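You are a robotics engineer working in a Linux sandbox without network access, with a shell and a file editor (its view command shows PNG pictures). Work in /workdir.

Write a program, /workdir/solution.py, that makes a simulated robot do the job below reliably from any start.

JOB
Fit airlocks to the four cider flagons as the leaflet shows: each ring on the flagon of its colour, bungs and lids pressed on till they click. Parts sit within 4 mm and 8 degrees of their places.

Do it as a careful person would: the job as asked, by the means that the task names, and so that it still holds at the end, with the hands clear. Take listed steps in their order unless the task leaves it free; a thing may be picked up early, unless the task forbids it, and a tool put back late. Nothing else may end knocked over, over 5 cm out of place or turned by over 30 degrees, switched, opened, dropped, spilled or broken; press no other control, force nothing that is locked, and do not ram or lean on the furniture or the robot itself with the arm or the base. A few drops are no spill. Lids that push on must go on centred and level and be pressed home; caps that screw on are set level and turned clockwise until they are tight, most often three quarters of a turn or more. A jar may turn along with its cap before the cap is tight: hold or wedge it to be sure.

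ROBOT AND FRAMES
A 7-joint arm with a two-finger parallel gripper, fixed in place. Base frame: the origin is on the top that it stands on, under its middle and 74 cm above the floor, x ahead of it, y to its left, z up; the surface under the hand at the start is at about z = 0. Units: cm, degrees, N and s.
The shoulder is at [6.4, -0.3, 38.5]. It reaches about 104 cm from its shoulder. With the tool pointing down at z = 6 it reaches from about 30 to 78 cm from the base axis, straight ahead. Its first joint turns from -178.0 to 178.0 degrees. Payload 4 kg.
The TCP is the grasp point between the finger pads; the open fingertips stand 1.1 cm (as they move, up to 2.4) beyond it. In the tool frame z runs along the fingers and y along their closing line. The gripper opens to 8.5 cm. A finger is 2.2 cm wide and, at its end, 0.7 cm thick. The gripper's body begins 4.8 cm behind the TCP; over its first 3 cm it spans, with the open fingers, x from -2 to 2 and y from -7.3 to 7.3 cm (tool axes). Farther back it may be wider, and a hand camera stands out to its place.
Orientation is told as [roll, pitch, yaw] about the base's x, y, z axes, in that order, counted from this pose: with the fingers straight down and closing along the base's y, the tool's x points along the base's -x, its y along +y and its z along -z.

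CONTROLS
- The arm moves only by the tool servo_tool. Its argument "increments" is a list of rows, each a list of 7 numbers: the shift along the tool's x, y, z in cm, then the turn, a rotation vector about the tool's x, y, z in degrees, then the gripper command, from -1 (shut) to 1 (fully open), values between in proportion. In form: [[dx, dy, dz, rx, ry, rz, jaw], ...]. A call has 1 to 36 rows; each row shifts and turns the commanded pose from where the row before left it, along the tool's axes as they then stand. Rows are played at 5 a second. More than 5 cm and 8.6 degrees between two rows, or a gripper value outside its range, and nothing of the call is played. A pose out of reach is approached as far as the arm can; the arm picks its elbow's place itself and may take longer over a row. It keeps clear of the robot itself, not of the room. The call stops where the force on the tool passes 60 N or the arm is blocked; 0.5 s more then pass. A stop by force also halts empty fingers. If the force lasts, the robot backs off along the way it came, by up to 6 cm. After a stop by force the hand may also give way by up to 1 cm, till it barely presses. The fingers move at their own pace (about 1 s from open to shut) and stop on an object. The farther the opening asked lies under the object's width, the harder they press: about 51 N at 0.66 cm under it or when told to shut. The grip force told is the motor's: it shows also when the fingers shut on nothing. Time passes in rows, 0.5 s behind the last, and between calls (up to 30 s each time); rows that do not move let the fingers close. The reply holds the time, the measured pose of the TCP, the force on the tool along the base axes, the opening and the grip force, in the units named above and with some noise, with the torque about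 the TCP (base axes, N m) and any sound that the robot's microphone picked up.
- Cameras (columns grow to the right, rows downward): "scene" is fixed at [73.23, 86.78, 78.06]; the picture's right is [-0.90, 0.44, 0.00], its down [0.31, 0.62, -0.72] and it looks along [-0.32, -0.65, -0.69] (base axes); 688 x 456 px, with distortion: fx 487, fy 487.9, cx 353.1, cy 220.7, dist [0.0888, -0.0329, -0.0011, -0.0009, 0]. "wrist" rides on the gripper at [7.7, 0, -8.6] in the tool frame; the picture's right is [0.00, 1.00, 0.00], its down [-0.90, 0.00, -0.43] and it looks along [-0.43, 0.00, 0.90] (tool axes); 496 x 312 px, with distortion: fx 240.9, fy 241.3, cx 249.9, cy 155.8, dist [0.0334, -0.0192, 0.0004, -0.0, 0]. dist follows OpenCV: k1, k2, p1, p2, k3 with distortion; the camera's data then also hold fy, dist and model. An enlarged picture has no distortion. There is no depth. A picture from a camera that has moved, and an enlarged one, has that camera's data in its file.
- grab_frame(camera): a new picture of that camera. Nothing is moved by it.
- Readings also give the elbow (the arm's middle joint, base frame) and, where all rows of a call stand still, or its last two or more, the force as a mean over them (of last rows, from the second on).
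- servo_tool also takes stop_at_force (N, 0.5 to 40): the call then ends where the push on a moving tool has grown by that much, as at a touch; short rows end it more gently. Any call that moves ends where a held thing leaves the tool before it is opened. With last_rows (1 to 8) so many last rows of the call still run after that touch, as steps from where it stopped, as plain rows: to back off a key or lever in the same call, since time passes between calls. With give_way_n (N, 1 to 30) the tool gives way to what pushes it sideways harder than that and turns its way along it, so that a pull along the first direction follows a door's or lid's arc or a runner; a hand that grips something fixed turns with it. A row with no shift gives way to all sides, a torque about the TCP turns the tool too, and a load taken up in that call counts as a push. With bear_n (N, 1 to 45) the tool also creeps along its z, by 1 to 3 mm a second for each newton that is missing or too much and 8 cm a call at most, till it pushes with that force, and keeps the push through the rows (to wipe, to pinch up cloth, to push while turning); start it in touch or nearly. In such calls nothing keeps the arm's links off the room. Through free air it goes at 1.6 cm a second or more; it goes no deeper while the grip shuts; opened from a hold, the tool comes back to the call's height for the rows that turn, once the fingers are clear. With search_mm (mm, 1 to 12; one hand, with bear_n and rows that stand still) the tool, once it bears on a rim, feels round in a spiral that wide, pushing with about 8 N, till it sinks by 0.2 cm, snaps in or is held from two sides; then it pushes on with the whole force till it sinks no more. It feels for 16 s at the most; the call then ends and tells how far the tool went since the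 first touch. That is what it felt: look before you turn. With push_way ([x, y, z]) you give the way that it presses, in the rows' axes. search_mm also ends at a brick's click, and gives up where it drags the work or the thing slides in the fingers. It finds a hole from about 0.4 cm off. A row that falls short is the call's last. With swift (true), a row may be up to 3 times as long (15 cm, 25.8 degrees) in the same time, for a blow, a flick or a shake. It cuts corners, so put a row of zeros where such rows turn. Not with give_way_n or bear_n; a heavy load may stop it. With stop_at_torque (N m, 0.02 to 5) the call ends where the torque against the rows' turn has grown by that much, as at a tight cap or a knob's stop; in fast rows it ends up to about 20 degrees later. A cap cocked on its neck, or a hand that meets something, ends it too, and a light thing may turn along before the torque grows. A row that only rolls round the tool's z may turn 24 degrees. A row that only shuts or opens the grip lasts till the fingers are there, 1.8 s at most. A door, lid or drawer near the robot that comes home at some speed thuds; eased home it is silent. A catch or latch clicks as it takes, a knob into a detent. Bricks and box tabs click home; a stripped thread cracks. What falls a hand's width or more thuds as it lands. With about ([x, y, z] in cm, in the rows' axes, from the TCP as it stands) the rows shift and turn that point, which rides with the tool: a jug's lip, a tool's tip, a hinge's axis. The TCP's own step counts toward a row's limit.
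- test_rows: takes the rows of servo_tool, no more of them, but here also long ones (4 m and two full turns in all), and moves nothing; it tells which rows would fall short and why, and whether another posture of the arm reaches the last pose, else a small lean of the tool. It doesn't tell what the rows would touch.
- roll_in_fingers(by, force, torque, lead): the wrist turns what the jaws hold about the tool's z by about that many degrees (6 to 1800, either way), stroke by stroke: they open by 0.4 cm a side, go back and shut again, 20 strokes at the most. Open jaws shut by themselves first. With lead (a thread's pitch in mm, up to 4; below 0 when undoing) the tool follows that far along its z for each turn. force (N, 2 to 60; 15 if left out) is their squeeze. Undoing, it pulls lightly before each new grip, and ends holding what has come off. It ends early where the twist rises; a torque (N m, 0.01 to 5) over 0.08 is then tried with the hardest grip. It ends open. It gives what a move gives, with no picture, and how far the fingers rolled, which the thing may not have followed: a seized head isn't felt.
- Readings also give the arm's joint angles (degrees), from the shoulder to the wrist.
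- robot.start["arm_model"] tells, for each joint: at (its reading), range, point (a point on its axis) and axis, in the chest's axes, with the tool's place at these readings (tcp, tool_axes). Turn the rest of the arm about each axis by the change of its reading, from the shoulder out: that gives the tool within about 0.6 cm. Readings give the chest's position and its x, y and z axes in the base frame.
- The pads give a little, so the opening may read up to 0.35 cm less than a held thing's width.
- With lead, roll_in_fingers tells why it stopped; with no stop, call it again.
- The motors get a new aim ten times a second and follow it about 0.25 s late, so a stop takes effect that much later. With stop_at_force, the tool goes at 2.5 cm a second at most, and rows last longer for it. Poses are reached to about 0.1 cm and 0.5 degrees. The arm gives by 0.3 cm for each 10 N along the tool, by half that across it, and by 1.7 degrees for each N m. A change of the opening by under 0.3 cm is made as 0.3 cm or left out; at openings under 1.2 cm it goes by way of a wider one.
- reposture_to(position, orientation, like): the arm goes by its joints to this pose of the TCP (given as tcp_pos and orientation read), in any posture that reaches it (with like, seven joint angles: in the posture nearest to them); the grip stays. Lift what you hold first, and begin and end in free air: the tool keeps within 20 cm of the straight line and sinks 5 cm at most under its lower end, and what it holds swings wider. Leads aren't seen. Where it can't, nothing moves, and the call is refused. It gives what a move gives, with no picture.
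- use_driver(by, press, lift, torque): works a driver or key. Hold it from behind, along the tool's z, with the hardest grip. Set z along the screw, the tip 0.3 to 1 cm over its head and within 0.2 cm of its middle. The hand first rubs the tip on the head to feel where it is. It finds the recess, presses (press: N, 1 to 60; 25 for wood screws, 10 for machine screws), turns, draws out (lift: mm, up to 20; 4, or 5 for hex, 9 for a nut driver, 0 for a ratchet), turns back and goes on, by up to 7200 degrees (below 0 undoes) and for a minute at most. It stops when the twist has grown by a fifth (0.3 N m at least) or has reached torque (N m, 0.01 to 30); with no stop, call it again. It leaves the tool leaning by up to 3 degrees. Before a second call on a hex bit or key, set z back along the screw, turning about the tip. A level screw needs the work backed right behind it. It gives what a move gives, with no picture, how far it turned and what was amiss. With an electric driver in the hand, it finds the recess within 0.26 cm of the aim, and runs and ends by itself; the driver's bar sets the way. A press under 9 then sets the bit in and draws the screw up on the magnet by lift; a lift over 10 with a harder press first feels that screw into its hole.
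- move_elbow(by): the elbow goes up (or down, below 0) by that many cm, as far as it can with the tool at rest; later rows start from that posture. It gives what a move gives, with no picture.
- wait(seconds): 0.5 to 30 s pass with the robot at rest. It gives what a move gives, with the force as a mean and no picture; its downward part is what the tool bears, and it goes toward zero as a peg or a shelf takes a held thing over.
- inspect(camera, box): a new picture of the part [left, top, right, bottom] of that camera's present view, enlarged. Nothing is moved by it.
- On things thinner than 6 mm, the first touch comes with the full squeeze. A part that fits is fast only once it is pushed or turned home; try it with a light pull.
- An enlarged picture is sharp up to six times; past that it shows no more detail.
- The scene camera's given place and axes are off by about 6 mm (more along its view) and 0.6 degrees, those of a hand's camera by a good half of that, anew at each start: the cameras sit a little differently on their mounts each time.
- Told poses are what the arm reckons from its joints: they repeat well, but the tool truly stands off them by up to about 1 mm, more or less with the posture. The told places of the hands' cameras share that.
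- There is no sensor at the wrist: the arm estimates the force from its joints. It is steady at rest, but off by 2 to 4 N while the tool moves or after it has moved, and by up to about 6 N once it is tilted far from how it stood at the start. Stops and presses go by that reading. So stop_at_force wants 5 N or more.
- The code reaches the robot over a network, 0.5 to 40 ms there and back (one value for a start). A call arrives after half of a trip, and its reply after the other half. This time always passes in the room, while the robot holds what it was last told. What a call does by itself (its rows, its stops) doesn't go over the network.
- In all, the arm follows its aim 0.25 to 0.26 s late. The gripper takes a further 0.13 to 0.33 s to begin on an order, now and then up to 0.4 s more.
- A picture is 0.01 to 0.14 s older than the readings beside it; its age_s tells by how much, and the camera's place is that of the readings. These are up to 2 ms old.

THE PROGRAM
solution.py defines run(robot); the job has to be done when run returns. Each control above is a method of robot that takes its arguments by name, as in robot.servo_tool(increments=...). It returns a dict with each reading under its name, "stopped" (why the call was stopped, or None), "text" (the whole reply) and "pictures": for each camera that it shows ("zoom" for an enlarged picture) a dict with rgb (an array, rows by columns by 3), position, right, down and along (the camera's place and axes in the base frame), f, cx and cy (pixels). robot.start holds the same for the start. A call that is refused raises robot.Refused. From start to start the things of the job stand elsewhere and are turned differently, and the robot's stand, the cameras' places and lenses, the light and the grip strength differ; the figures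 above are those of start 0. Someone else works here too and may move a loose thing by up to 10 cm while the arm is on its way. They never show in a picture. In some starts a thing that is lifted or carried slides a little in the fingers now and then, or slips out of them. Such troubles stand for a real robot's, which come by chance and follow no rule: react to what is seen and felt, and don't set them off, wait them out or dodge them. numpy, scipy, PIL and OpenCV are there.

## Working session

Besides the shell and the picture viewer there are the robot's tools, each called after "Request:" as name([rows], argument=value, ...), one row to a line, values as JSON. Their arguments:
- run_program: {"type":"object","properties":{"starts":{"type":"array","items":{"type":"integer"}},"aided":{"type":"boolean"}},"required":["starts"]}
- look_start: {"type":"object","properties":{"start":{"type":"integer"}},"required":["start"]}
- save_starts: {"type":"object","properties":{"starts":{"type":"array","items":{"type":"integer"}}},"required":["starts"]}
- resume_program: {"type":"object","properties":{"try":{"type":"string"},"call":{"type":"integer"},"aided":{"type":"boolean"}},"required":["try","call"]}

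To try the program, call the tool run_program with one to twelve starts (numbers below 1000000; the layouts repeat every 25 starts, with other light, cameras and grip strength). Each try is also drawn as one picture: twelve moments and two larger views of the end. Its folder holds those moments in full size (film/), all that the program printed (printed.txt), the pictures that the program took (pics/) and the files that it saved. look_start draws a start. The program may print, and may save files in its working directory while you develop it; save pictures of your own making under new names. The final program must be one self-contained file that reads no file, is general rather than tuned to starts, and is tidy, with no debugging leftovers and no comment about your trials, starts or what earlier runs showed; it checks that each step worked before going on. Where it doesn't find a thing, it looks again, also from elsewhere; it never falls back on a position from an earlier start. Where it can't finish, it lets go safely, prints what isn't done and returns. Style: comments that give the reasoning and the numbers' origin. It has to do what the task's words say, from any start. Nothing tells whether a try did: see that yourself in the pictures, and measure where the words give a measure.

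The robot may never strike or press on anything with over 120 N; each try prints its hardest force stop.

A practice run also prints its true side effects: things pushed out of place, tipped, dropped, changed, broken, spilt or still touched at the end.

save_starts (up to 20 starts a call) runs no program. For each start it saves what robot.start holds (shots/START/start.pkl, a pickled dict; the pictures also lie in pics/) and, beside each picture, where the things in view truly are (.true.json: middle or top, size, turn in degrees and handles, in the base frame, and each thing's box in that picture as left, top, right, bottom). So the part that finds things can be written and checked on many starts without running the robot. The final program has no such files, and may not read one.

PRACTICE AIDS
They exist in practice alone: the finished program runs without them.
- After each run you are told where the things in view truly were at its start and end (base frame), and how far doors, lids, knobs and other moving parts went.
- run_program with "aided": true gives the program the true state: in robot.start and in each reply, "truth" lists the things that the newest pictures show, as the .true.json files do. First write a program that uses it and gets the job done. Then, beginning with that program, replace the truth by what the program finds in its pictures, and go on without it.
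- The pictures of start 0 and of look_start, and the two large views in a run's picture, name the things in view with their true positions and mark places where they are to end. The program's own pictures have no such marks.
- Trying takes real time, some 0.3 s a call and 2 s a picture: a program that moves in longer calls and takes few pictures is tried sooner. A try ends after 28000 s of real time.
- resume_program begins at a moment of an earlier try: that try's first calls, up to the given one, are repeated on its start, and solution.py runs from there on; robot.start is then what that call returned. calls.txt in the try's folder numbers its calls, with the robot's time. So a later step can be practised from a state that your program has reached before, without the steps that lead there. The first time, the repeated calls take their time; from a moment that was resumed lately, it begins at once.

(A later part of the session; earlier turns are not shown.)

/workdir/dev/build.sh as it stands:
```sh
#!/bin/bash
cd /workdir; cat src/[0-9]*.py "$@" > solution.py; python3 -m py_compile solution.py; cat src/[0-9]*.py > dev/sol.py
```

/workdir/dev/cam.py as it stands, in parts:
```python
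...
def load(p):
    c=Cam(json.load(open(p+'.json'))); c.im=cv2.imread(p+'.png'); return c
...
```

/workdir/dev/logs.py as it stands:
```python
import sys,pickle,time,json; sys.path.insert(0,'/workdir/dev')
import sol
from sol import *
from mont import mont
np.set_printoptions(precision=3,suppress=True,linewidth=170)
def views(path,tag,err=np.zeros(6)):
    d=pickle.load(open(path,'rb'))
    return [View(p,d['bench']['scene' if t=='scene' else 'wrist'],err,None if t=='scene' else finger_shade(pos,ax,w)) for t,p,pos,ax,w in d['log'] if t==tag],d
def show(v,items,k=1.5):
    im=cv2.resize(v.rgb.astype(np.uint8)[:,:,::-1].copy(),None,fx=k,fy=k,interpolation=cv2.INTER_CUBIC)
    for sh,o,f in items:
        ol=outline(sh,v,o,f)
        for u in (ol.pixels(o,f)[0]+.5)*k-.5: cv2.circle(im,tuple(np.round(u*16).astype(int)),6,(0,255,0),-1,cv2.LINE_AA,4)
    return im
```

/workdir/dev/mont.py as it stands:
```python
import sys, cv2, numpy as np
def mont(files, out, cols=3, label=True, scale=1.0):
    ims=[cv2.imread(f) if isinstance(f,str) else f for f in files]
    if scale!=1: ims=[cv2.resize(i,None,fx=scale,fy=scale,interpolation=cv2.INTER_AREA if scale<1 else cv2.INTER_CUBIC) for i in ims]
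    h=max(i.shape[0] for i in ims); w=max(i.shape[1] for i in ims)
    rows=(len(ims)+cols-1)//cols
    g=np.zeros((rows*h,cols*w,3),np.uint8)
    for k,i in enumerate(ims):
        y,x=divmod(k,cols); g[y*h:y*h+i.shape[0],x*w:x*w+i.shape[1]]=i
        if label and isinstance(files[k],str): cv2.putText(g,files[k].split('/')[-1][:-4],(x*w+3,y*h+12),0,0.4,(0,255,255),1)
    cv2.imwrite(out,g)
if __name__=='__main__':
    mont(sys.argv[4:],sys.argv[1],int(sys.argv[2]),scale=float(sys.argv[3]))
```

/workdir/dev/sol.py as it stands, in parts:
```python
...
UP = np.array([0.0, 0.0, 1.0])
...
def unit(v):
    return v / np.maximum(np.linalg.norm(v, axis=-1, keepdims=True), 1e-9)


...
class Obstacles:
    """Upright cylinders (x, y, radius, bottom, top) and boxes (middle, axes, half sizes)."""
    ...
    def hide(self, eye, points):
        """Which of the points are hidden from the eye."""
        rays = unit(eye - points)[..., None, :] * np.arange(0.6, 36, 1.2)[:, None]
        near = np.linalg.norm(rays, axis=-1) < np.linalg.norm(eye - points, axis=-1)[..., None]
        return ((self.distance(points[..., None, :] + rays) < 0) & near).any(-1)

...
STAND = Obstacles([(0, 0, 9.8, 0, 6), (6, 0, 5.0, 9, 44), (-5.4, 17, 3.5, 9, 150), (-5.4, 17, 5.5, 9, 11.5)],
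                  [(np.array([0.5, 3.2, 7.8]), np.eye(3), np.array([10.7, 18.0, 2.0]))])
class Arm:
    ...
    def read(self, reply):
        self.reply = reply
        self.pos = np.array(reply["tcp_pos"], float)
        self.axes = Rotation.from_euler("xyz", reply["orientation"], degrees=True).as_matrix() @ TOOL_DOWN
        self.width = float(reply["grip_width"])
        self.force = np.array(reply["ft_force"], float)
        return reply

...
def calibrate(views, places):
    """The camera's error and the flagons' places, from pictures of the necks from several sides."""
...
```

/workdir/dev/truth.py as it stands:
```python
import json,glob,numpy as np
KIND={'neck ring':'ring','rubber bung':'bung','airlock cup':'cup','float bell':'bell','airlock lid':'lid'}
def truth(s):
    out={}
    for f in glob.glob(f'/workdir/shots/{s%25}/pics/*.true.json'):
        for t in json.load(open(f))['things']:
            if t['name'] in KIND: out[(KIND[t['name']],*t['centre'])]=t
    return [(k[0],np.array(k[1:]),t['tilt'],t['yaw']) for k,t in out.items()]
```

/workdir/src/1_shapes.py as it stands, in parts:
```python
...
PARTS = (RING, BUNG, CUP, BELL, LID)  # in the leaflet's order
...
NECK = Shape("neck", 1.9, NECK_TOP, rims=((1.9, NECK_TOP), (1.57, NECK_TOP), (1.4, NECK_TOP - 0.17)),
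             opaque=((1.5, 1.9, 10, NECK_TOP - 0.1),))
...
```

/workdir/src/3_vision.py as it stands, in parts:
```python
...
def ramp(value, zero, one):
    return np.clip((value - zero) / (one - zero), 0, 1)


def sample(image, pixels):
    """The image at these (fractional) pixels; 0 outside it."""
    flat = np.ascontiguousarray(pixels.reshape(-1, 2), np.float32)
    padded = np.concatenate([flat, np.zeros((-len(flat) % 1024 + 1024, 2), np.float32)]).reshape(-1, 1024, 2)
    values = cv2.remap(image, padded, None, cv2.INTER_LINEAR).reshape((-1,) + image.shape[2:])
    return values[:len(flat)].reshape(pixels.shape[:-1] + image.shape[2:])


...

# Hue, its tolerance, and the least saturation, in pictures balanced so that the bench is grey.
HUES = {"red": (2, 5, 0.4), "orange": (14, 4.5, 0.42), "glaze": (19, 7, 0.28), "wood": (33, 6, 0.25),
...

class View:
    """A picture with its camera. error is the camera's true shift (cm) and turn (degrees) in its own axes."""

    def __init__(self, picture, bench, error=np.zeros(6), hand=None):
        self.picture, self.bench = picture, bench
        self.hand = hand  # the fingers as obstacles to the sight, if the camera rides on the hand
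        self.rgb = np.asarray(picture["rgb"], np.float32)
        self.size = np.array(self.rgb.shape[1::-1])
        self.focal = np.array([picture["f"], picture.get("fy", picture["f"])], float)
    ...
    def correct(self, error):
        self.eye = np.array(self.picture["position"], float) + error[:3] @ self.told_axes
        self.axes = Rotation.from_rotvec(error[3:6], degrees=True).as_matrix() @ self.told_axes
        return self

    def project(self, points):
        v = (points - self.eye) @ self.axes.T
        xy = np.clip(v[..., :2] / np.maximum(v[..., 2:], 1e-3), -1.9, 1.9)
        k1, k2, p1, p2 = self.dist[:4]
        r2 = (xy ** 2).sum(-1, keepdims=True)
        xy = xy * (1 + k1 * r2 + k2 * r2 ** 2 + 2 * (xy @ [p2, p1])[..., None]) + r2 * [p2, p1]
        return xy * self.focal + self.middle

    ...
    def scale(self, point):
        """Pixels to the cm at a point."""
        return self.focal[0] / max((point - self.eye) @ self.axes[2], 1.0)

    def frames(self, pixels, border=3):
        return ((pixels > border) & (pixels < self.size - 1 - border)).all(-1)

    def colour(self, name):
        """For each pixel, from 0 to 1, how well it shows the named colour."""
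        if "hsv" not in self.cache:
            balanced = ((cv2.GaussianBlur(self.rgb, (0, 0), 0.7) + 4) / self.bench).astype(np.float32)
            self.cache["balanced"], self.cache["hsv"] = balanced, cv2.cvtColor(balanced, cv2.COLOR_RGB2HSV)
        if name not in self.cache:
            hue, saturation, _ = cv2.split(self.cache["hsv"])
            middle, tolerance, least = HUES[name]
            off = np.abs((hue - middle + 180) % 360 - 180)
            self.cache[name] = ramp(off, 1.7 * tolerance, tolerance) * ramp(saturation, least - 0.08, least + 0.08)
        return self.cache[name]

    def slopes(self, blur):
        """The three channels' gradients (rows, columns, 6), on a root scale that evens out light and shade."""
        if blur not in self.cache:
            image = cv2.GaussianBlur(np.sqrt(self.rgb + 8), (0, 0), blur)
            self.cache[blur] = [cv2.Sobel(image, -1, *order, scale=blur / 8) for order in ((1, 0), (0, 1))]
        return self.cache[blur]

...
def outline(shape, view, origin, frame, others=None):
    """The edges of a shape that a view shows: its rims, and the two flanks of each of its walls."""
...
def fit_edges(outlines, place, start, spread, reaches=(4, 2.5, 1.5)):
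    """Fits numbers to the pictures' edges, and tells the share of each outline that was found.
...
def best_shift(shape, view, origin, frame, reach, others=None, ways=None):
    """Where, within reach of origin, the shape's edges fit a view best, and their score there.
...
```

View /tmp/m.png

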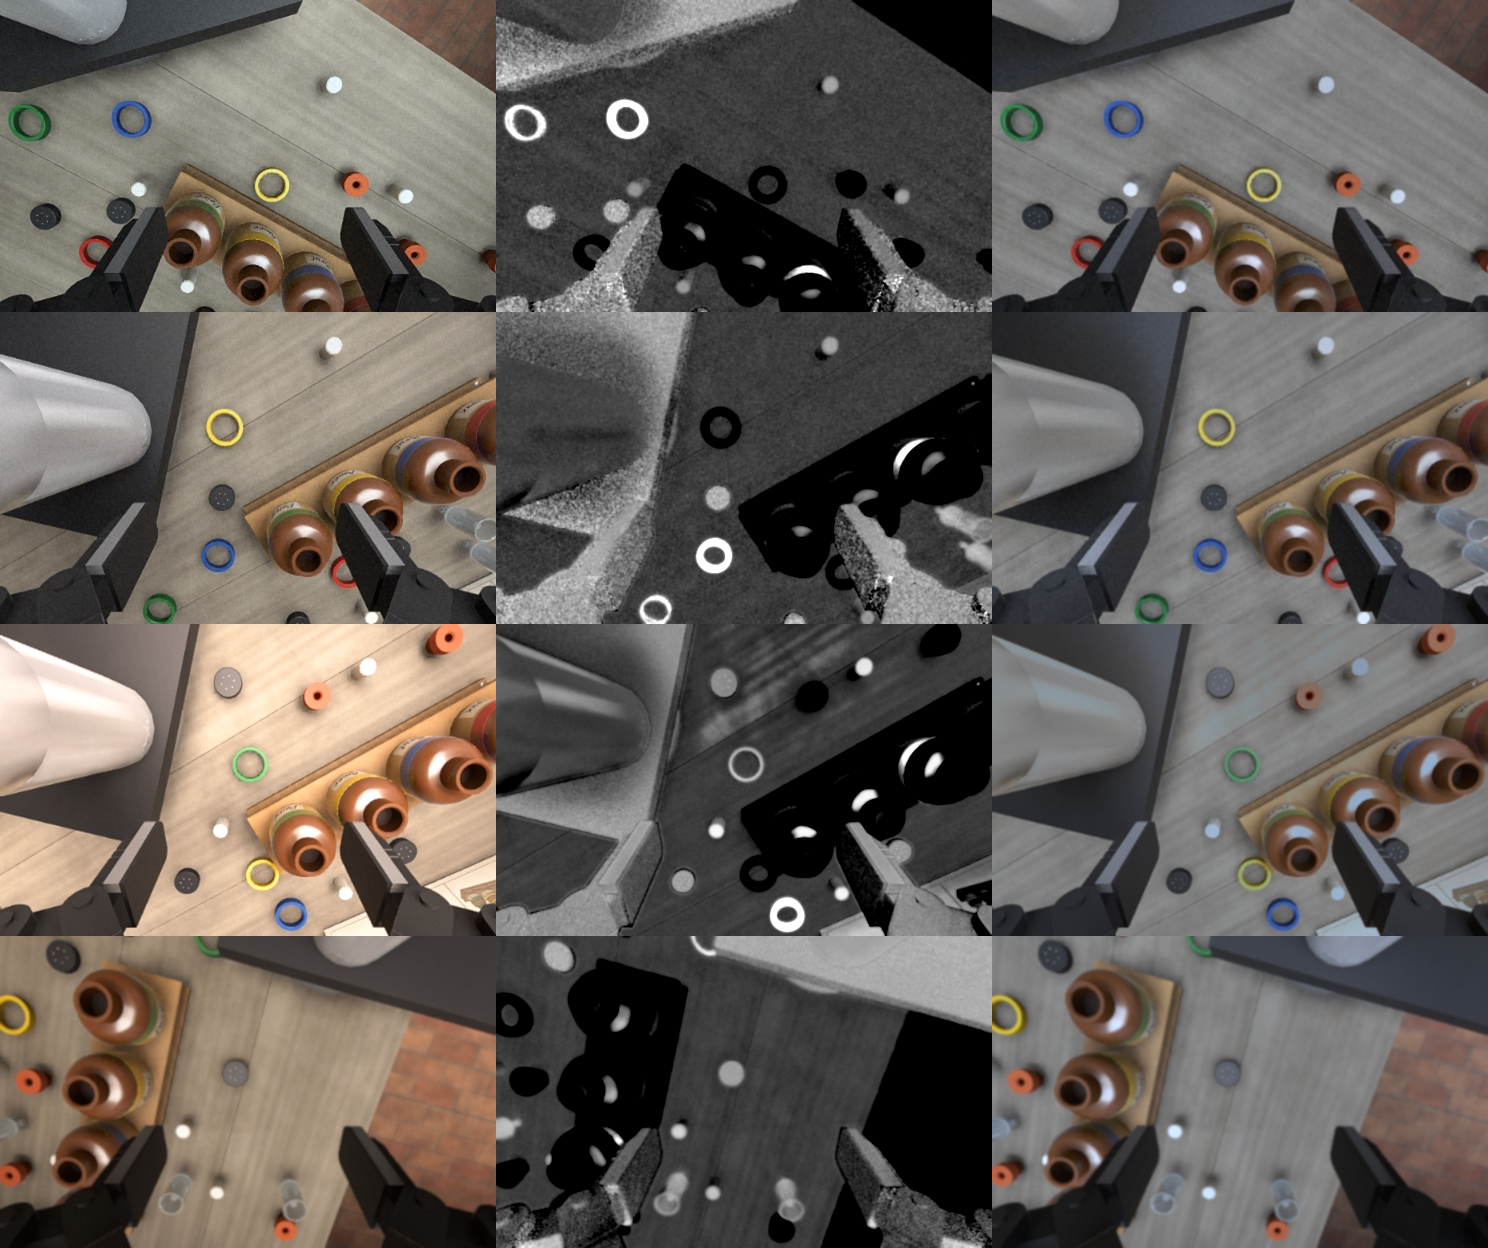

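```bash
cd /workdir && python3 - <<'E'
import re
s=open('src/3_vision.py').read()
old=s[s.index('# Hue, its tolerance'):s.index('class View:')]
new='''def balance(rgb, bench):
    """The picture divided by the colour that the bench has round each place, which evens out light and shade.

    bench is that colour roughly; the pixels that are taken for bench are chosen more strictly each round.
    """
    image = cv2.GaussianBlur(rgb, (0, 0), 0.7) + 4
    small = cv2.resize(image, None, fx=0.25, fy=0.25, interpolation=cv2.INTER_AREA)
    local = usual = np.float32(bench)
    for tolerance in (0.1, 0.06, 0.045):
        red, green, blue = cv2.split(np.log(small / local))
        taken = np.float32((np.hypot(red - green, blue - green) < tolerance) & (np.abs(green) < 8 * tolerance))
        if taken.mean() > 0.1:
            usual = np.median(small[taken > 0], 0)
        local = ((cv2.GaussianBlur(small * taken[..., None], (0, 0), 6) + 0.02 * usual)
                 / (cv2.GaussianBlur(taken, (0, 0), 6)[..., None] + 0.02))
    return image / cv2.resize(local, image.shape[1::-1])


# Hue, its tolerance, and the least saturation, in balanced pictures; glare pales a colour down to that.
HUES = {"red": (1, 6, 0.25), "orange": (15, 5, 0.33), "glaze": (19, 7, 0.28), "wood": (33, 6, 0.25),
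        "yellow": (52, 11, 0.3), "green": (133, 25, 0.2), "blue": (223, 12, 0.36)}


'''
s=s.replace(old,new)
old=s[s.index('        if "hsv" not in self.cache:'):s.index('    def slopes')]
new='''        if "balanced" not in self.cache:
            self.cache["balanced"] = balance(self.rgb, self.bench)
        if name not in self.cache:
            red, green, blue = cv2.split(self.cache["balanced"])
            hue, saturation, _ = cv2.split(cv2.cvtColor(self.cache["balanced"], cv2.COLOR_RGB2HSV))
            if name in HUES:
                middle, tolerance, least = HUES[name]
                off = np.abs((hue - middle + 180) % 360 - 180)
                share = ramp(off, 1.7 * tolerance, tolerance) * ramp(saturation, least - 0.08, least + 0.08)
            else:
                # The bench is a warm grey, so clear, white and black plastic are all 10 to 30% bluer than it.
                share = ramp(np.log(blue / red), 0.04, 0.12) * ramp(saturation, 0.45, 0.35)
                if name == "white":
                    share *= np.maximum(ramp(green, 1.15, 1.35), ramp(self.rgb.min(-1), 225, 245))
                elif name == "dark":
                    share = np.maximum(share * ramp(green, 1.2, 0.95), ramp(green, 0.45, 0.3) * ramp(saturation, 0.45, 0.35))
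                else:
                    share *= ramp(green, 0.55, 0.75)
            self.cache[name] = np.float32(share)
        return self.cache[name]

'''
s=s.replace(old,new)
open('src/3_vision.py','w').write(s)
E
dev/build.sh
cat > /tmp/a.py <<'E'
import sys; sys.path.insert(0,'/workdir/dev')
from logs import *
from truth import truth
cal=pickle.load(open('dev/cal.pkl','rb'))
SH={s.name:s for s in PARTS}
st={}
for s in cal:
    vs,d=views(f'runs/006_start{s}/log.pkl','survey',cal[s][0])
    fx=STAND+Obstacles([(*p[:2],4.5,0,12.6) for p in cal[s][1]])
    for k,c,tilt,yaw in truth(s):
        if tilt: continue
        sh=SH[k]; o=c*[1,1,0]
        a=np.linspace(0,2*np.pi,8,endpoint=False)
        M=np.vstack([np.c_[r*np.cos(a),r*np.sin(a),z+0*a] for r,z in sh.marks])+o
        for v in vs:
            if not v.frames(v.project(M)).all() or v.hand(v.eye,M).any() or fx.hide(v.eye,M).any(): continue
            fill=max(sample(v.colour(cn),v.project(M)).mean() for cn in sh.colours)
            b=np.median(sample(v.cache['balanced'],v.project(M)),0)
            f,sc=best_shift(sh,v,o,np.eye(3),0.6)
            st.setdefault(k,[]).append([s,fill,np.log(b[2]/b[0]),b[1],sc,*(f-o)[:2]])
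for k,a in st.items():
    a=np.array(a); print(k,len(a)); print(np.percentile(a[:,1:],[0,5,25,50,75,95,100],axis=0).T)
E
python3 /tmp/a.py
```

```text
ring 64
[[ 0.568  0.809  0.984  1.     1.     1.     1.   ]
 [-1.506 -1.146 -0.736  0.179  0.571  1.109  1.152]
 [ 0.285  0.385  0.569  0.718  0.913  1.471  1.535]
 [ 0.666  0.724  0.785  0.812  0.828  0.873  0.894]
 [-0.449 -0.433 -0.262 -0.074  0.123  0.322  0.523]
 [-0.6   -0.431 -0.024  0.095  0.265  0.449  0.542]]
cup 59
[[ 0.     0.631  0.842  0.897  0.954  1.     1.   ]
 [ 0.001  0.088  0.128  0.151  0.172  0.227  0.248]
 [ 0.864  0.889  0.99   1.082  1.284  1.688  2.064]
 [ 0.     0.341  0.433  0.494  0.558  0.658  0.677]
 [-0.708 -0.443 -0.164 -0.017  0.082  0.303  0.384]
 [-0.708 -0.121 -0.002  0.125  0.178  0.481  0.587]]
bell 89
[[ 0.     0.648  0.988  1.     1.     1.     1.   ]
 [ 0.001  0.103  0.146  0.169  0.266  0.303  0.313]
 [ 0.986  1.225  1.461  1.724  1.889  2.017  2.125]
 [ 0.     0.548  0.631  0.701  0.804  0.872  0.904]
 [-0.629 -0.441 -0.273  0.003  0.136  0.377  0.548]
 [-0.629 -0.416 -0.112  0.072  0.236  0.447  0.514]]
bung 42
[[ 0.     0.918  1.     1.     1.     1.     1.   ]
 [-0.999 -0.98  -0.963 -0.932 -0.915 -0.699  0.009]
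 [ 0.531  0.662  0.744  0.77   0.79   0.813  1.102]
 [ 0.006  0.703  0.774  0.793  0.811  0.824  0.831]
 [-0.451 -0.424 -0.155 -0.021  0.135  0.315  0.464]
 [-0.306 -0.104  0.012  0.145  0.28   0.511  0.63 ]]
lid 34
[[ 0.793  0.91   0.995  1.     1.     1.     1.   ]
 [ 0.133  0.146  0.162  0.174  0.18   0.203  0.208]
 [ 0.378  0.389  0.428  0.519  0.681  0.814  0.83 ]
 [ 0.63   0.659  0.713  0.764  0.8    0.817  0.822]
 [-0.453 -0.431 -0.155 -0.002  0.155  0.406  0.49 ]
 [-0.417 -0.199 -0.004  0.144  0.266  0.416  0.459]]
```

```bash
cd /workdir && cat >> /tmp/a.py <<'E'
A=np.vstack(list(st.values()))
for s in cal:
    a=A[(A[:,0]==s)&(A[:,4]>.3)]; print(s,len(a),a[:,5:].mean(0),a[:,5:].std(0),cal[s][0], (A[A[:,0]==s][:,4]<.3).sum())
E
python3 /tmp/a.py | tail -7; cat runs/006_start0/printed.txt | tail -20
```

```text
0 45 [-0.159  0.065] [0.188 0.187] [-0.253 -0.323  0.03  -0.09  -0.14   0.095] 0
1 35 [-0.075  0.079] [0.198 0.202] [-0.082 -0.278 -0.251 -0.01   0.205  0.444] 6
2 41 [0.061 0.056] [0.223 0.168] [-0.129  0.378 -0.022  0.354  0.126  0.09 ] 0
4 38 [-0.04   0.208] [0.264 0.202] [ 0.082  0.158  0.322  0.319  0.317 -0.246] 0
5 38 [0.103 0.132] [0.203 0.163] [ 0.086  0.448  0.442 -0.06  -0.383  0.118] 0
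7 42 [0.052 0.185] [0.205 0.195] [-0.069 -0.105 -0.405  0.288  0.133  0.202] 0
11 43 [-0.139  0.006] [0.218 0.305] [-0.011 -0.037  0.185  0.041  0.364 -0.059] 0
[42.1 10.3] 45.0 0.7833366394042969
True
no
```

```bash
cd /workdir && cat > /tmp/b.py <<'E'
import sys; sys.path.insert(0,'/workdir/dev')
from logs import *
from truth import truth
cal=pickle.load(open('dev/cal.pkl','rb'))
SH={s.name:s for s in PARTS}
for s in (0,4):
    cv_,d=views(f'runs/006_start{s}/log.pkl','cal')
    sol.SZ=1.0
    err,necks,shares,dz=calibrate(cv_,cal[s][1]); print(err,dz,np.round(shares,2)); print(necks)
    vs,d=views(f'runs/006_start{s}/log.pkl','survey',err)
    fx=STAND+Obstacles([(*p[:2],4.5,0,12.6) for p in cal[s][1]])
    for v in vs:
      print('view',v.eye,v.axes[0],v.picture.get('age_s'))
      for k,c,tilt,yaw in truth(s):
        if tilt or k=='cup': continue
        sh=SH[k]; o=c*[1,1,0]
        a=np.linspace(0,2*np.pi,8,endpoint=False)
        M=np.vstack([np.c_[r*np.cos(a),r*np.sin(a),z+0*a] for r,z in sh.marks])+o
        if not v.frames(v.project(M)).all() or v.hand(v.eye,M).any() or fx.hide(v.eye,M).any(): continue
        f,sc=best_shift(sh,v,o,np.eye(3),0.6)
        print('   ',k,o[:2],v.project(o).round(),(f-o)[:2],v.project(f)-v.project(o),round(sc,2))
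    break
E
python3 /tmp/b.py
```

```text
[-0.254 -0.33   0.051 -0.084 -0.143  0.043] 0.10908459498588319 [0.89 0.95 0.91 0.97 0.81 0.28 0.78 0.95 0.8  0.99 0.95 0.88 0.86]
[[34.441  2.048  0.   ]
 [41.172  8.764  0.   ]
 [47.736 15.336  0.   ]
 [54.503 22.07   0.   ]]
view [60.845 20.301 46.208] [ 0.254 -0.967 -0.001] 0.1
    ring [ 37.1 -16.7] [379. 174.] [-0.152 -0.152] [0.256 0.659] 0.81
    bell [20.9 25.5] [188. 191.] [-0.366  0.103] [-0.617  1.059] 0.53
    bell [45.4 -3.1] [340. 129.] [-0.399 -0.399] [0.922 2.141] 0.66
    ring [33.3 14. ] [246. 159.] [-0.384  0.047] [-0.623  1.363] 0.82
    bell [39.2 32.6] [164. 115.] [-0.016  0.179] [-0.909 -0.143] 0.66
    bung [56.8  4.9] [327.  62.] [-0.078  0.097] [-0.678  0.302] 0.8
    lid [ 45.8 -14.4] [390. 139.] [0.017 0.223] [-0.906 -0.308] 0.8
view [21.23  13.596 37.77 ] [0.257 0.966 0.002] 0.115
    bell [20.9 25.5] [325.  88.] [-0.163  0.274] [ 1.577 -1.578] 0.6
    ring [18.  -3.9] [134. 120.] [-0.302 -0.004] [-0.709 -1.917] 0.82
    bell [45.4 -3.1] [192. 273.] [-0.096 -0.096] [-0.697 -0.353] 0.58
    ring [33.3 14. ] [271. 184.] [0.026 0.026] [0.19  0.107] 0.88
    bell [39.2 32.6] [391. 189.] [0.029 0.186] [ 1.18  -0.115] 0.73
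    ring [ 14.7 -18.7] [ 35. 124.] [-0.301 -0.152] [-1.738 -1.661] 0.81
    bell [28.2 -5.2] [148. 184.] [-0.131 -0.287] [-1.969 -0.309] 0.6
    lid [ 29.1 -22.4] [ 50. 215.] [-0.28 -0.12] [-1.369 -1.372] 0.8
view [38.133 30.868 37.939] [0.868 0.497 0.007] 0.122
    bell [20.9 25.5] [131.  85.] [-0.6    0.127] [-3.347 -2.859] 0.67
    bell [39.2 32.6] [260. 106.] [-0.156  0.141] [-0.412 -1.328] 0.9
    bung [54.7 46.3] [395.  77.] [0.129 0.275] [ 1.797 -1.222] 0.79
view [55.103 48.053 37.809] [ 1.     0.008 -0.001] 0.118
    bung [54.7 46.3] [248. 122.] [-0.152 -0.002] [-0.977  0.008] 0.8
view [78.105 25.423 37.769] [ 0.704 -0.711 -0.002] 0.115
    bung [56.8  4.9] [248. 282.] [-0.43  -0.091] [-1.353  1.894] 0.78
    bung [54.7 46.3] [ 47. 123.] [-0.301  0.297] [-2.767  0.029] 0.79
view [61.105  8.469 37.79 ] [ 0.505 -0.863  0.002] 0.11
    bell [45.4 -3.1] [262. 229.] [-0.6   -0.114] [-1.241  3.198] 0.68
    bell [39.2 32.6] [ 46. 155.] [-0.295  0.316] [-2.625  0.597] 0.74
    bung [56.8  4.9] [255. 147.] [-0.144  0.008] [-0.507  0.749] 0.82
    lid [ 45.8 -14.4] [319. 259.] [-0.268 -0.102] [-0.352  1.513] 0.8
view [44.317 -8.578 37.9  ] [-0.005 -1.    -0.   ] 0.093
    ring [ 37.1 -16.7] [301. 157.] [-0.139  0.015] [-0.122  0.855] 0.81
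    ring [18.  -3.9] [224. 266.] [-0.265  0.07 ] [-0.371  1.396] 0.84
    bell [45.4 -3.1] [214. 104.] [-0.009  0.139] [-0.903  0.062] 0.86
    ring [ 14.7 -18.7] [309. 283.] [-0.43 -0.09] [0.433 2.207] 0.79
    bell [28.2 -5.2] [230. 210.] [-0.28   0.201] [-1.174  1.597] 0.68
    bung [56.8  4.9] [156.  23.] [0.098 0.098] [-0.74  -0.746] 0.8
    lid [ 45.8 -14.4] [288. 101.] [-0.158 -0.01 ] [0.041 1.058] 0.78
view [ 27.543 -25.752  37.95 ] [-0.703 -0.711  0.004] 0.11
    ring [ 37.1 -16.7] [163. 109.] [0.141 0.29 ] [-1.956  0.679] 0.81
    ring [18.  -3.9] [197. 244.] [-0.106  0.223] [-0.442  1.265] 0.83
    bell [45.4 -3.1] [ 64. 132.] [0.003 0.153] [-0.631  0.685] 0.77
    ring [ 14.7 -18.7] [273. 198.] [-0.123  0.195] [-0.334  1.297] 0.77
    lid [ 45.8 -14.4] [109.  77.] [0.269 0.124] [-1.964 -0.741] 0.77
    lid [ 29.1 -22.4] [227. 120.] [-0.002  0.298] [-1.327  1.367] 0.67
```

```bash
cd /workdir && cat > /tmp/b.py <<'E'
import sys; sys.path.insert(0,'/workdir/dev')
from logs import *
from truth import truth
cal=pickle.load(open('dev/cal.pkl','rb'))
SH={s.name:s for s in PARTS}
for s in cal:
    err=cal[s][0]
    vs,d=views(f'runs/006_start{s}/log.pkl','survey',err)
    if s==0: print({k:v for k,v in vs[0].picture.items() if k!='rgb'}); print({k:v for k,v in views(f'runs/006_start{s}/log.pkl','cal')[0][0].picture.items() if k!='rgb'})
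    fx=STAND+Obstacles([(*p[:2],4.5,0,12.6) for p in cal[s][1]])
    obs=[]
    for v in vs[1:]:
      for k,c,tilt,yaw in truth(s):
        if tilt or k in('cup','bell'): continue
        sh=SH[k]; o=c*[1,1,0]
        a=np.linspace(0,2*np.pi,8,endpoint=False)
        M=np.vstack([np.c_[r*np.cos(a),r*np.sin(a),z+0*a] for r,z in sh.marks])+o
        if not v.frames(v.project(M)).all() or v.hand(v.eye,M).any() or fx.hide(v.eye,M).any(): continue
        f,sc=best_shift(sh,v,o,np.eye(3),0.8)
        if sc<.5: continue
        x,_=fit_edges([outline(sh,v,f,np.eye(3))],lambda x:[(np.r_[x,0],np.eye(3))],f[:2],[1,1],(1.5,1.5))
        obs.append((v,o+[0,0,sh.height],v.project(np.r_[x,sh.height])))
    def res(x):
        return np.ravel([ (v.project(o+x[3:6])-v.middle)*(1+x[0]/100)+v.middle+x[1:3]-px for v,o,px in obs])
    r=least_squares(lambda x:np.r_[res(x),x[5]*100],np.zeros(6),loss='soft_l1')
    print(s,len(obs),'scale%,du,dv,dxyz',r.x,'rms',res(np.zeros(6)).std(),res(r.x).std())
E
python3 /tmp/b.py
```

```text
{'position': array([60.66, 19.99, 46.42]), 'right': array([ 0.252, -0.968, -0.003]), 'down': array([-0.831, -0.218,  0.512]), 'along': array([-0.496, -0.127, -0.859]), 'f': 240.9, 'cx': 249.9, 'cy': 155.8, 'fy': 241.3, 'dist': array([ 0.033, -0.019,  0.   , -0.   ,  0.   ]), 'model': 'radial', 'age_s': 0.1}
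{'position': array([35.27,  3.56, 34.61]), 'right': array([-1.   ,  0.004,  0.002]), 'down': array([0.005, 0.983, 0.185]), 'along': array([-0.001,  0.185, -0.983]), 'f': 427.4, 'cx': 246.9, 'cy': 235.1, 'age_s': 0.123}
0 20 scale%,du,dv,dxyz [ 1.102 -0.031  0.045 -0.113  0.068  0.   ] rms 1.260340017315213 0.3644640042954716
1 18 scale%,du,dv,dxyz [ 1.176 -0.317  0.834 -0.038  0.098 -0.   ] rms 1.3367617782051169 0.2610424407080304
2 11 scale%,du,dv,dxyz [ 1.162 -0.699  0.242 -0.01   0.103  0.   ] rms 1.2081922918925116 0.7268221699426893
4 20 scale%,du,dv,dxyz [ 1.419 -1.066  0.208  0.056  0.21  -0.   ] rms 1.838604742733276 0.935289275140674
5 19 scale%,du,dv,dxyz [ 1.117 -0.099  0.012  0.112  0.115 -0.   ] rms 1.3575311644191344 0.4720316116423958
7 18 scale%,du,dv,dxyz [ 1.262 -0.263  0.512 -0.015  0.14  -0.   ] rms 1.5259494689921589 0.3595657514532309
11 15 scale%,du,dv,dxyz [ 1.213 -1.465 -0.08  -0.051 -0.07  -0.   ] rms 1.5556062538203932 0.743739720090136
```

```bash
cd /workdir && python3 - <<'E'
s=open('/tmp/b.py').read()
s=s[:s.index('    def res(x)')]+'''    def res(x):
        out=[]
        for v,o,px in obs:
            p=v.project(o+x[3:6]); d=p-v.middle; r2=((d/v.focal)**2).sum()
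            out.append(d*(1+x[0]/100+x[6]/100*r2)+v.middle+x[1:3]-px)
        return np.ravel(out)
    r=least_squares(lambda x:np.r_[res(x),x[5]*100],np.zeros(7),loss='soft_l1',f_scale=.3)
    print(s,len(obs),'scale%,du,dv,dxyz,k1',r.x,'rms',np.median(np.abs(res(r.x))),v.dist,v.focal,v.middle)
    # necks: wide against zoom
    v=views(f'runs/006_start{s}/log.pkl','first',err)[0][0]
    N=cal[s][1]; ps=[]
    for n in N:
        f,sc=best_shift(NECK,v,n+.1*UP,np.eye(3),0.8)
        x,_=fit_edges([outline(NECK,v,f,np.eye(3))],lambda x:[(np.r_[x,0.1],np.eye(3))],f[:2],[1,1],(1.5,1.5)); ps.append(x)
    print('    neck span wide/zoom',np.linalg.norm(ps[0]-ps[3])/np.linalg.norm(N[0]-N[3]), (np.array(ps)-N[:,:2]).mean(0), v.eye[2]-12.7)
'''
open('/tmp/b.py','w').write(s)
E
python3 /tmp/b.py | tail -14
```

```text
0 20 scale%,du,dv,dxyz,k1 [ 1.366 -0.09  -0.009 -0.12   0.062  0.    -0.487] rms 0.1872294955493219 [ 0.033 -0.019  0.    -0.     0.   ] [240.9 241.3] [249.9 155.8]
    neck span wide/zoom 0.973188158115187 [-0.092 -0.142] 33.74987002367146
1 18 scale%,du,dv,dxyz,k1 [ 1.368 -0.333  0.843 -0.035  0.102 -0.    -0.483] rms 0.14984415848971366 [ 0.033 -0.019  0.    -0.     0.   ] [240.9 241.3] [249.9 155.8]
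    neck span wide/zoom 0.9534210480247324 [-0.142 -0.208] 34.08564036342385
2 11 scale%,du,dv,dxyz,k1 [ 0.722 -0.572  0.115  0.008  0.117  0.     0.734] rms 0.21055364886612438 [ 0.033 -0.019  0.    -0.     0.   ] [240.9 241.3] [249.9 155.8]
    neck span wide/zoom 1.0048020240096736 [ 0.034 -0.079] 34.071453593384845
4 20 scale%,du,dv,dxyz,k1 [ 1.575 -0.975  0.384  0.03   0.25  -0.    -0.324] rms 0.46712113262795185 [ 0.033 -0.019  0.    -0.     0.   ] [240.9 241.3] [249.9 155.8]
    neck span wide/zoom 0.9873770335806441 [-0.03  -0.085] 33.631997294500025
5 19 scale%,du,dv,dxyz,k1 [ 1.183 -0.063  0.089  0.111  0.126  0.    -0.137] rms 0.22273449067705542 [ 0.033 -0.019  0.    -0.     0.   ] [240.9 241.3] [249.9 155.8]
    neck span wide/zoom 1.0023770541784207 [ 0.124 -0.034] 33.48732063756454
7 18 scale%,du,dv,dxyz,k1 [ 1.497 -0.221  0.448 -0.03   0.155 -0.    -0.315] rms 0.2577113787186178 [ 0.033 -0.019  0.    -0.     0.   ] [240.9 241.3] [249.9 155.8]
    neck span wide/zoom 1.0054843148369046 [0.012 0.084] 34.21861973345206
11 15 scale%,du,dv,dxyz,k1 [ 0.544 -1.325 -0.142 -0.057 -0.079 -0.     1.696] rms 0.28172855040281775 [ 0.033 -0.019  0.    -0.     0.   ] [240.9 241.3] [249.9 155.8]
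    neck span wide/zoom 0.9997432777526484 [ 0.146 -0.055] 33.631432939669196
```

```bash
cd /workdir && cat > /tmp/b.py <<'E'
import sys; sys.path.insert(0,'/workdir/dev')
from logs import *
from truth import truth
cal=pickle.load(open('dev/cal.pkl','rb'))
SH={s.name:s for s in PARTS}; I=np.eye(3)
for s in cal:
    err,N=cal[s]
    vs,d=views(f'runs/006_start{s}/log.pkl','cal',err)
    ws,d=views(f'runs/006_start{s}/log.pkl','survey',err)
    fx=STAND+Obstacles([(*p[:2],4.5,0,12.6) for p in N])
    obs=[]; P=[]
    def meas(sh,v,o):
        f,sc=best_shift(sh,v,o,I,0.8)
        if sc<.45: return
        x,sh_=fit_edges([outline(sh,v,f,I)],lambda x:[(np.r_[x,o[2]],I)],f[:2],[1,1],(1.5,1.5))
        if sh_[0]>.6: return v.project(np.r_[x,o[2]+sh.height])
    for n in N:
        P.append(n[:2])
        for v in vs:
            if v.frames(v.project(n+12.7*UP),1.5*v.scale(n+12.7*UP)):
                px=meas(NECK,v,n+.1*UP)
                if px is not None: obs.append((v,len(P)-1,12.6,0,px))
    for k,c,tilt,yaw in truth(s):
        if tilt or k in('cup',): continue
        sh=SH[k]; o=c*[1,1,0]; P.append(o[:2])
        a=np.linspace(0,2*np.pi,8,endpoint=False)
        M=np.vstack([np.c_[r*np.cos(a),r*np.sin(a),z+0*a] for r,z in sh.marks])+o
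        for v in ws:
          if not v.frames(v.project(M)).all() or v.hand(v.eye,M).any() or fx.hide(v.eye,M).any(): continue
          px=meas(sh,v,o)
          if px is not None: obs.append((v,len(P)-1,sh.height,1,px))
    P=np.array(P); F={id(v):v.focal.copy() for v in vs+ws}
    def res(x):
        for v in vs: v.correct(x[:6]); v.focal=F[id(v)]*(1+x[6]/100)
        for v in ws: v.correct(x[:6]); v.focal=F[id(v)]*(1+x[7]/100)
        Q=P+x[10:].reshape(-1,2)
        return np.r_[np.ravel([(v.project(np.r_[Q[i],h+x[8+w]])-px)*(1 if w else .6) for v,i,h,w,px in obs]),x[10:]*.3,x[:6]*.3]
    r=least_squares(res,np.r_[err,np.zeros(4+P.size)],loss='soft_l1',f_scale=.5)
    D=r.x[18:].reshape(-1,2)
    print(s,len(obs),r.x[:6],'fz,fw,zneck,ztab',r.x[6:10],'med',np.median(np.abs(r.fun[:2*len(obs)])).round(2),np.median(D,0),D.std(0))
E
python3 /tmp/b.py | tail -14
```

```text
0 51 [-0.225 -0.38   0.351 -0.046 -0.109  0.202] fz,fw,zneck,ztab [-0.165  0.207  0.143 -0.016] med 0.13 [-0.133  0.054] [0.033 0.045]
1 42 [-0.057 -0.27   0.051 -0.165  0.251  0.528] fz,fw,zneck,ztab [ 0.061 -0.096  0.172  0.185] med 0.08 [-0.054  0.15 ] [0.041 0.032]
2 39 [-0.185  0.322  0.255  0.488 -0.037  0.217] fz,fw,zneck,ztab [-1.111 -0.054  0.082  0.146] med 0.07 [0.056 0.094] [0.029 0.044]
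4 45 [0.054 0.123 0.558 0.286 0.134 0.307] fz,fw,zneck,ztab [ 0.094  0.757  0.143 -0.051] med 0.11 [-0.002  0.179] [0.036 0.034]
5 48 [ 0.086  0.391  0.689 -0.031 -0.411  0.252] fz,fw,zneck,ztab [-0.163  0.17   0.085  0.039] med 0.09 [0.112 0.111] [0.041 0.034]
7 48 [-0.069 -0.138 -0.23   0.254  0.127  0.227] fz,fw,zneck,ztab [0.385 0.692 0.158 0.019] med 0.11 [0.009 0.171] [0.057 0.054]
11 47 [-0.141 -0.203  0.862  0.107 -0.04   0.31 ] fz,fw,zneck,ztab [ 0.401 -0.513  0.083 -0.291] med 0.23 [-0.104 -0.019] [0.095 0.096]
```

```bash
cd /workdir && python3 dev/mont.py /tmp/m.png 4 0.62 $(for s in 1 2 3 4 5 6 7 8 9 10 11 12; do echo shots/$s/pics/000_scene.png; done)
```

```text
(no output)
```

View /tmp/m.png

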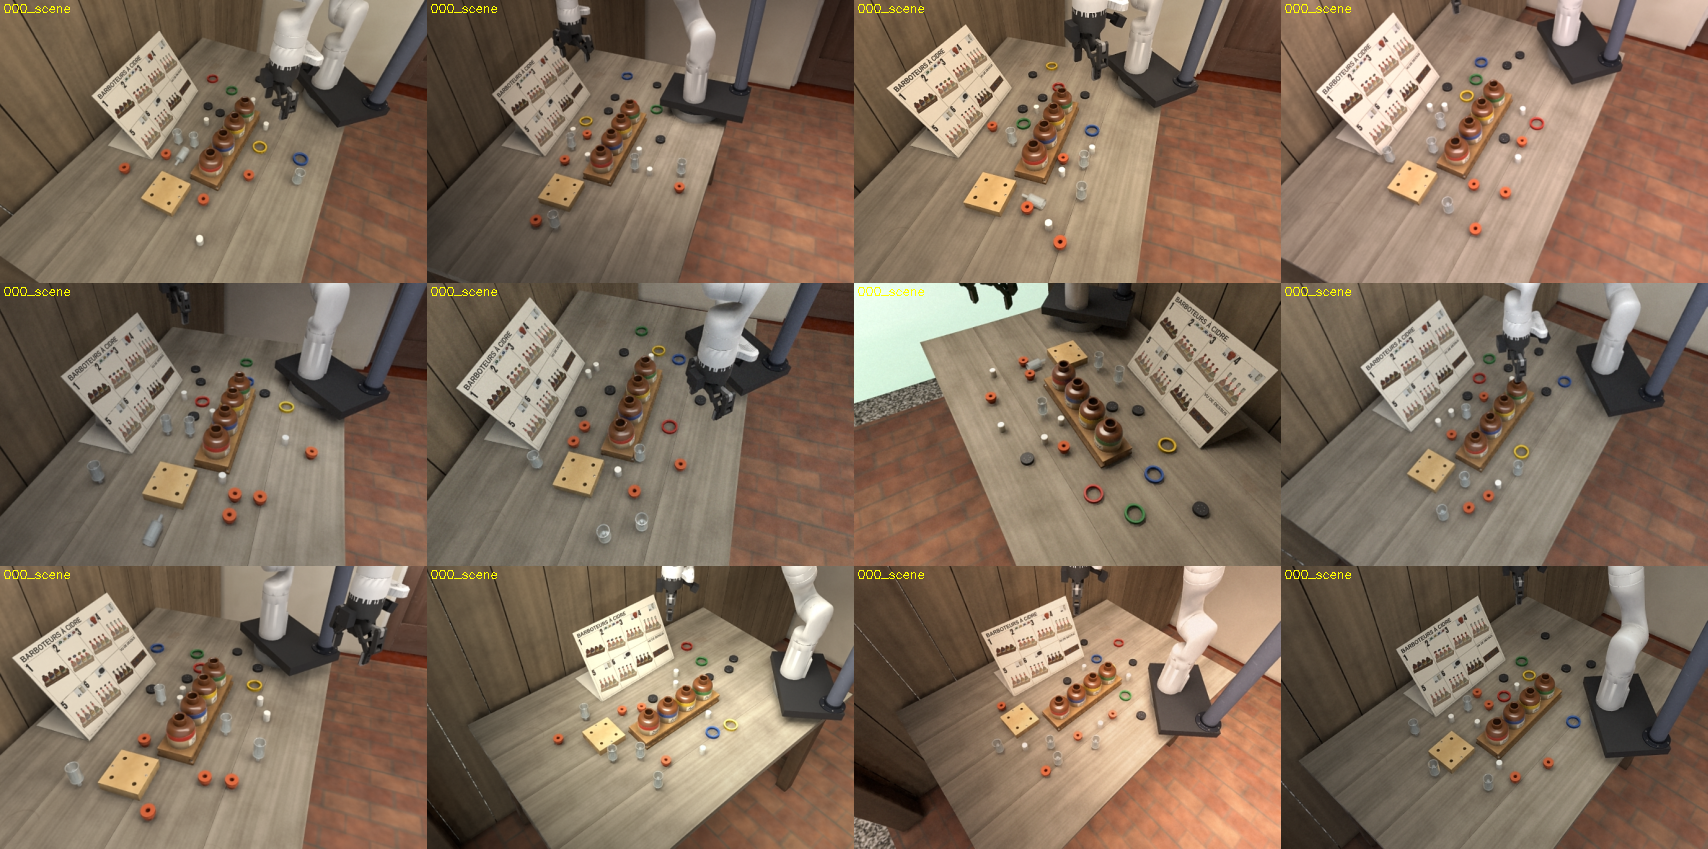

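```bash
cd /workdir && cat > /tmp/b.py <<'E'
import sys; sys.path.insert(0,'/workdir/dev')
from logs import *
cal=pickle.load(open('dev/cal.pkl','rb'))
ims=[]
for s in (0,2,7,11):
    err,N=cal[s]
    v=views(f'runs/006_start{s}/log.pkl','scene')[0][0]
    O=N.mean(0); u=unit(N[3]-N[0]); T=np.column_stack([u,np.cross(UP,u),UP])
    im=v.rgb.astype(np.uint8)[:,:,::-1].copy()
    for w in (-50,-45,-40,30,35,40):
        p=v.project(O+np.c_[np.arange(-60,61,5.),np.full(25,w),np.zeros(25)]@T.T)
        for q in p: cv2.circle(im,tuple(int(a) for a in q),1,(0,255,0) if w%10 else (0,0,255),-1)
    for w in (-60,-50,50,60):
        p=v.project(O+np.c_[np.full(15,w),np.arange(-40,31,5.),np.zeros(15)]@T.T)
        for q in p: cv2.circle(im,tuple(int(a) for a in q),1,(255,0,0),-1)
    c=np.array([[-21,-25,0],[21,-25,0],[21,-40.1,26.2],[-21,-40.1,26.2]])
    cv2.polylines(im,[v.project(O+c@T.T).astype(np.int32)],True,(0,255,255))
    c=np.array([[-1,-1],[1,-1],[1,1],[-1,1]])*5.95+[28.5,-9]
    cv2.polylines(im,[v.project(O+np.c_[c,[3.05]*4]@T.T).astype(np.int32)],True,(0,255,255))
    ims.append(im)
mont(ims,'/tmp/m.png',2,scale=1.2)
E
python3 /tmp/b.py
```

```text
(no output)
```

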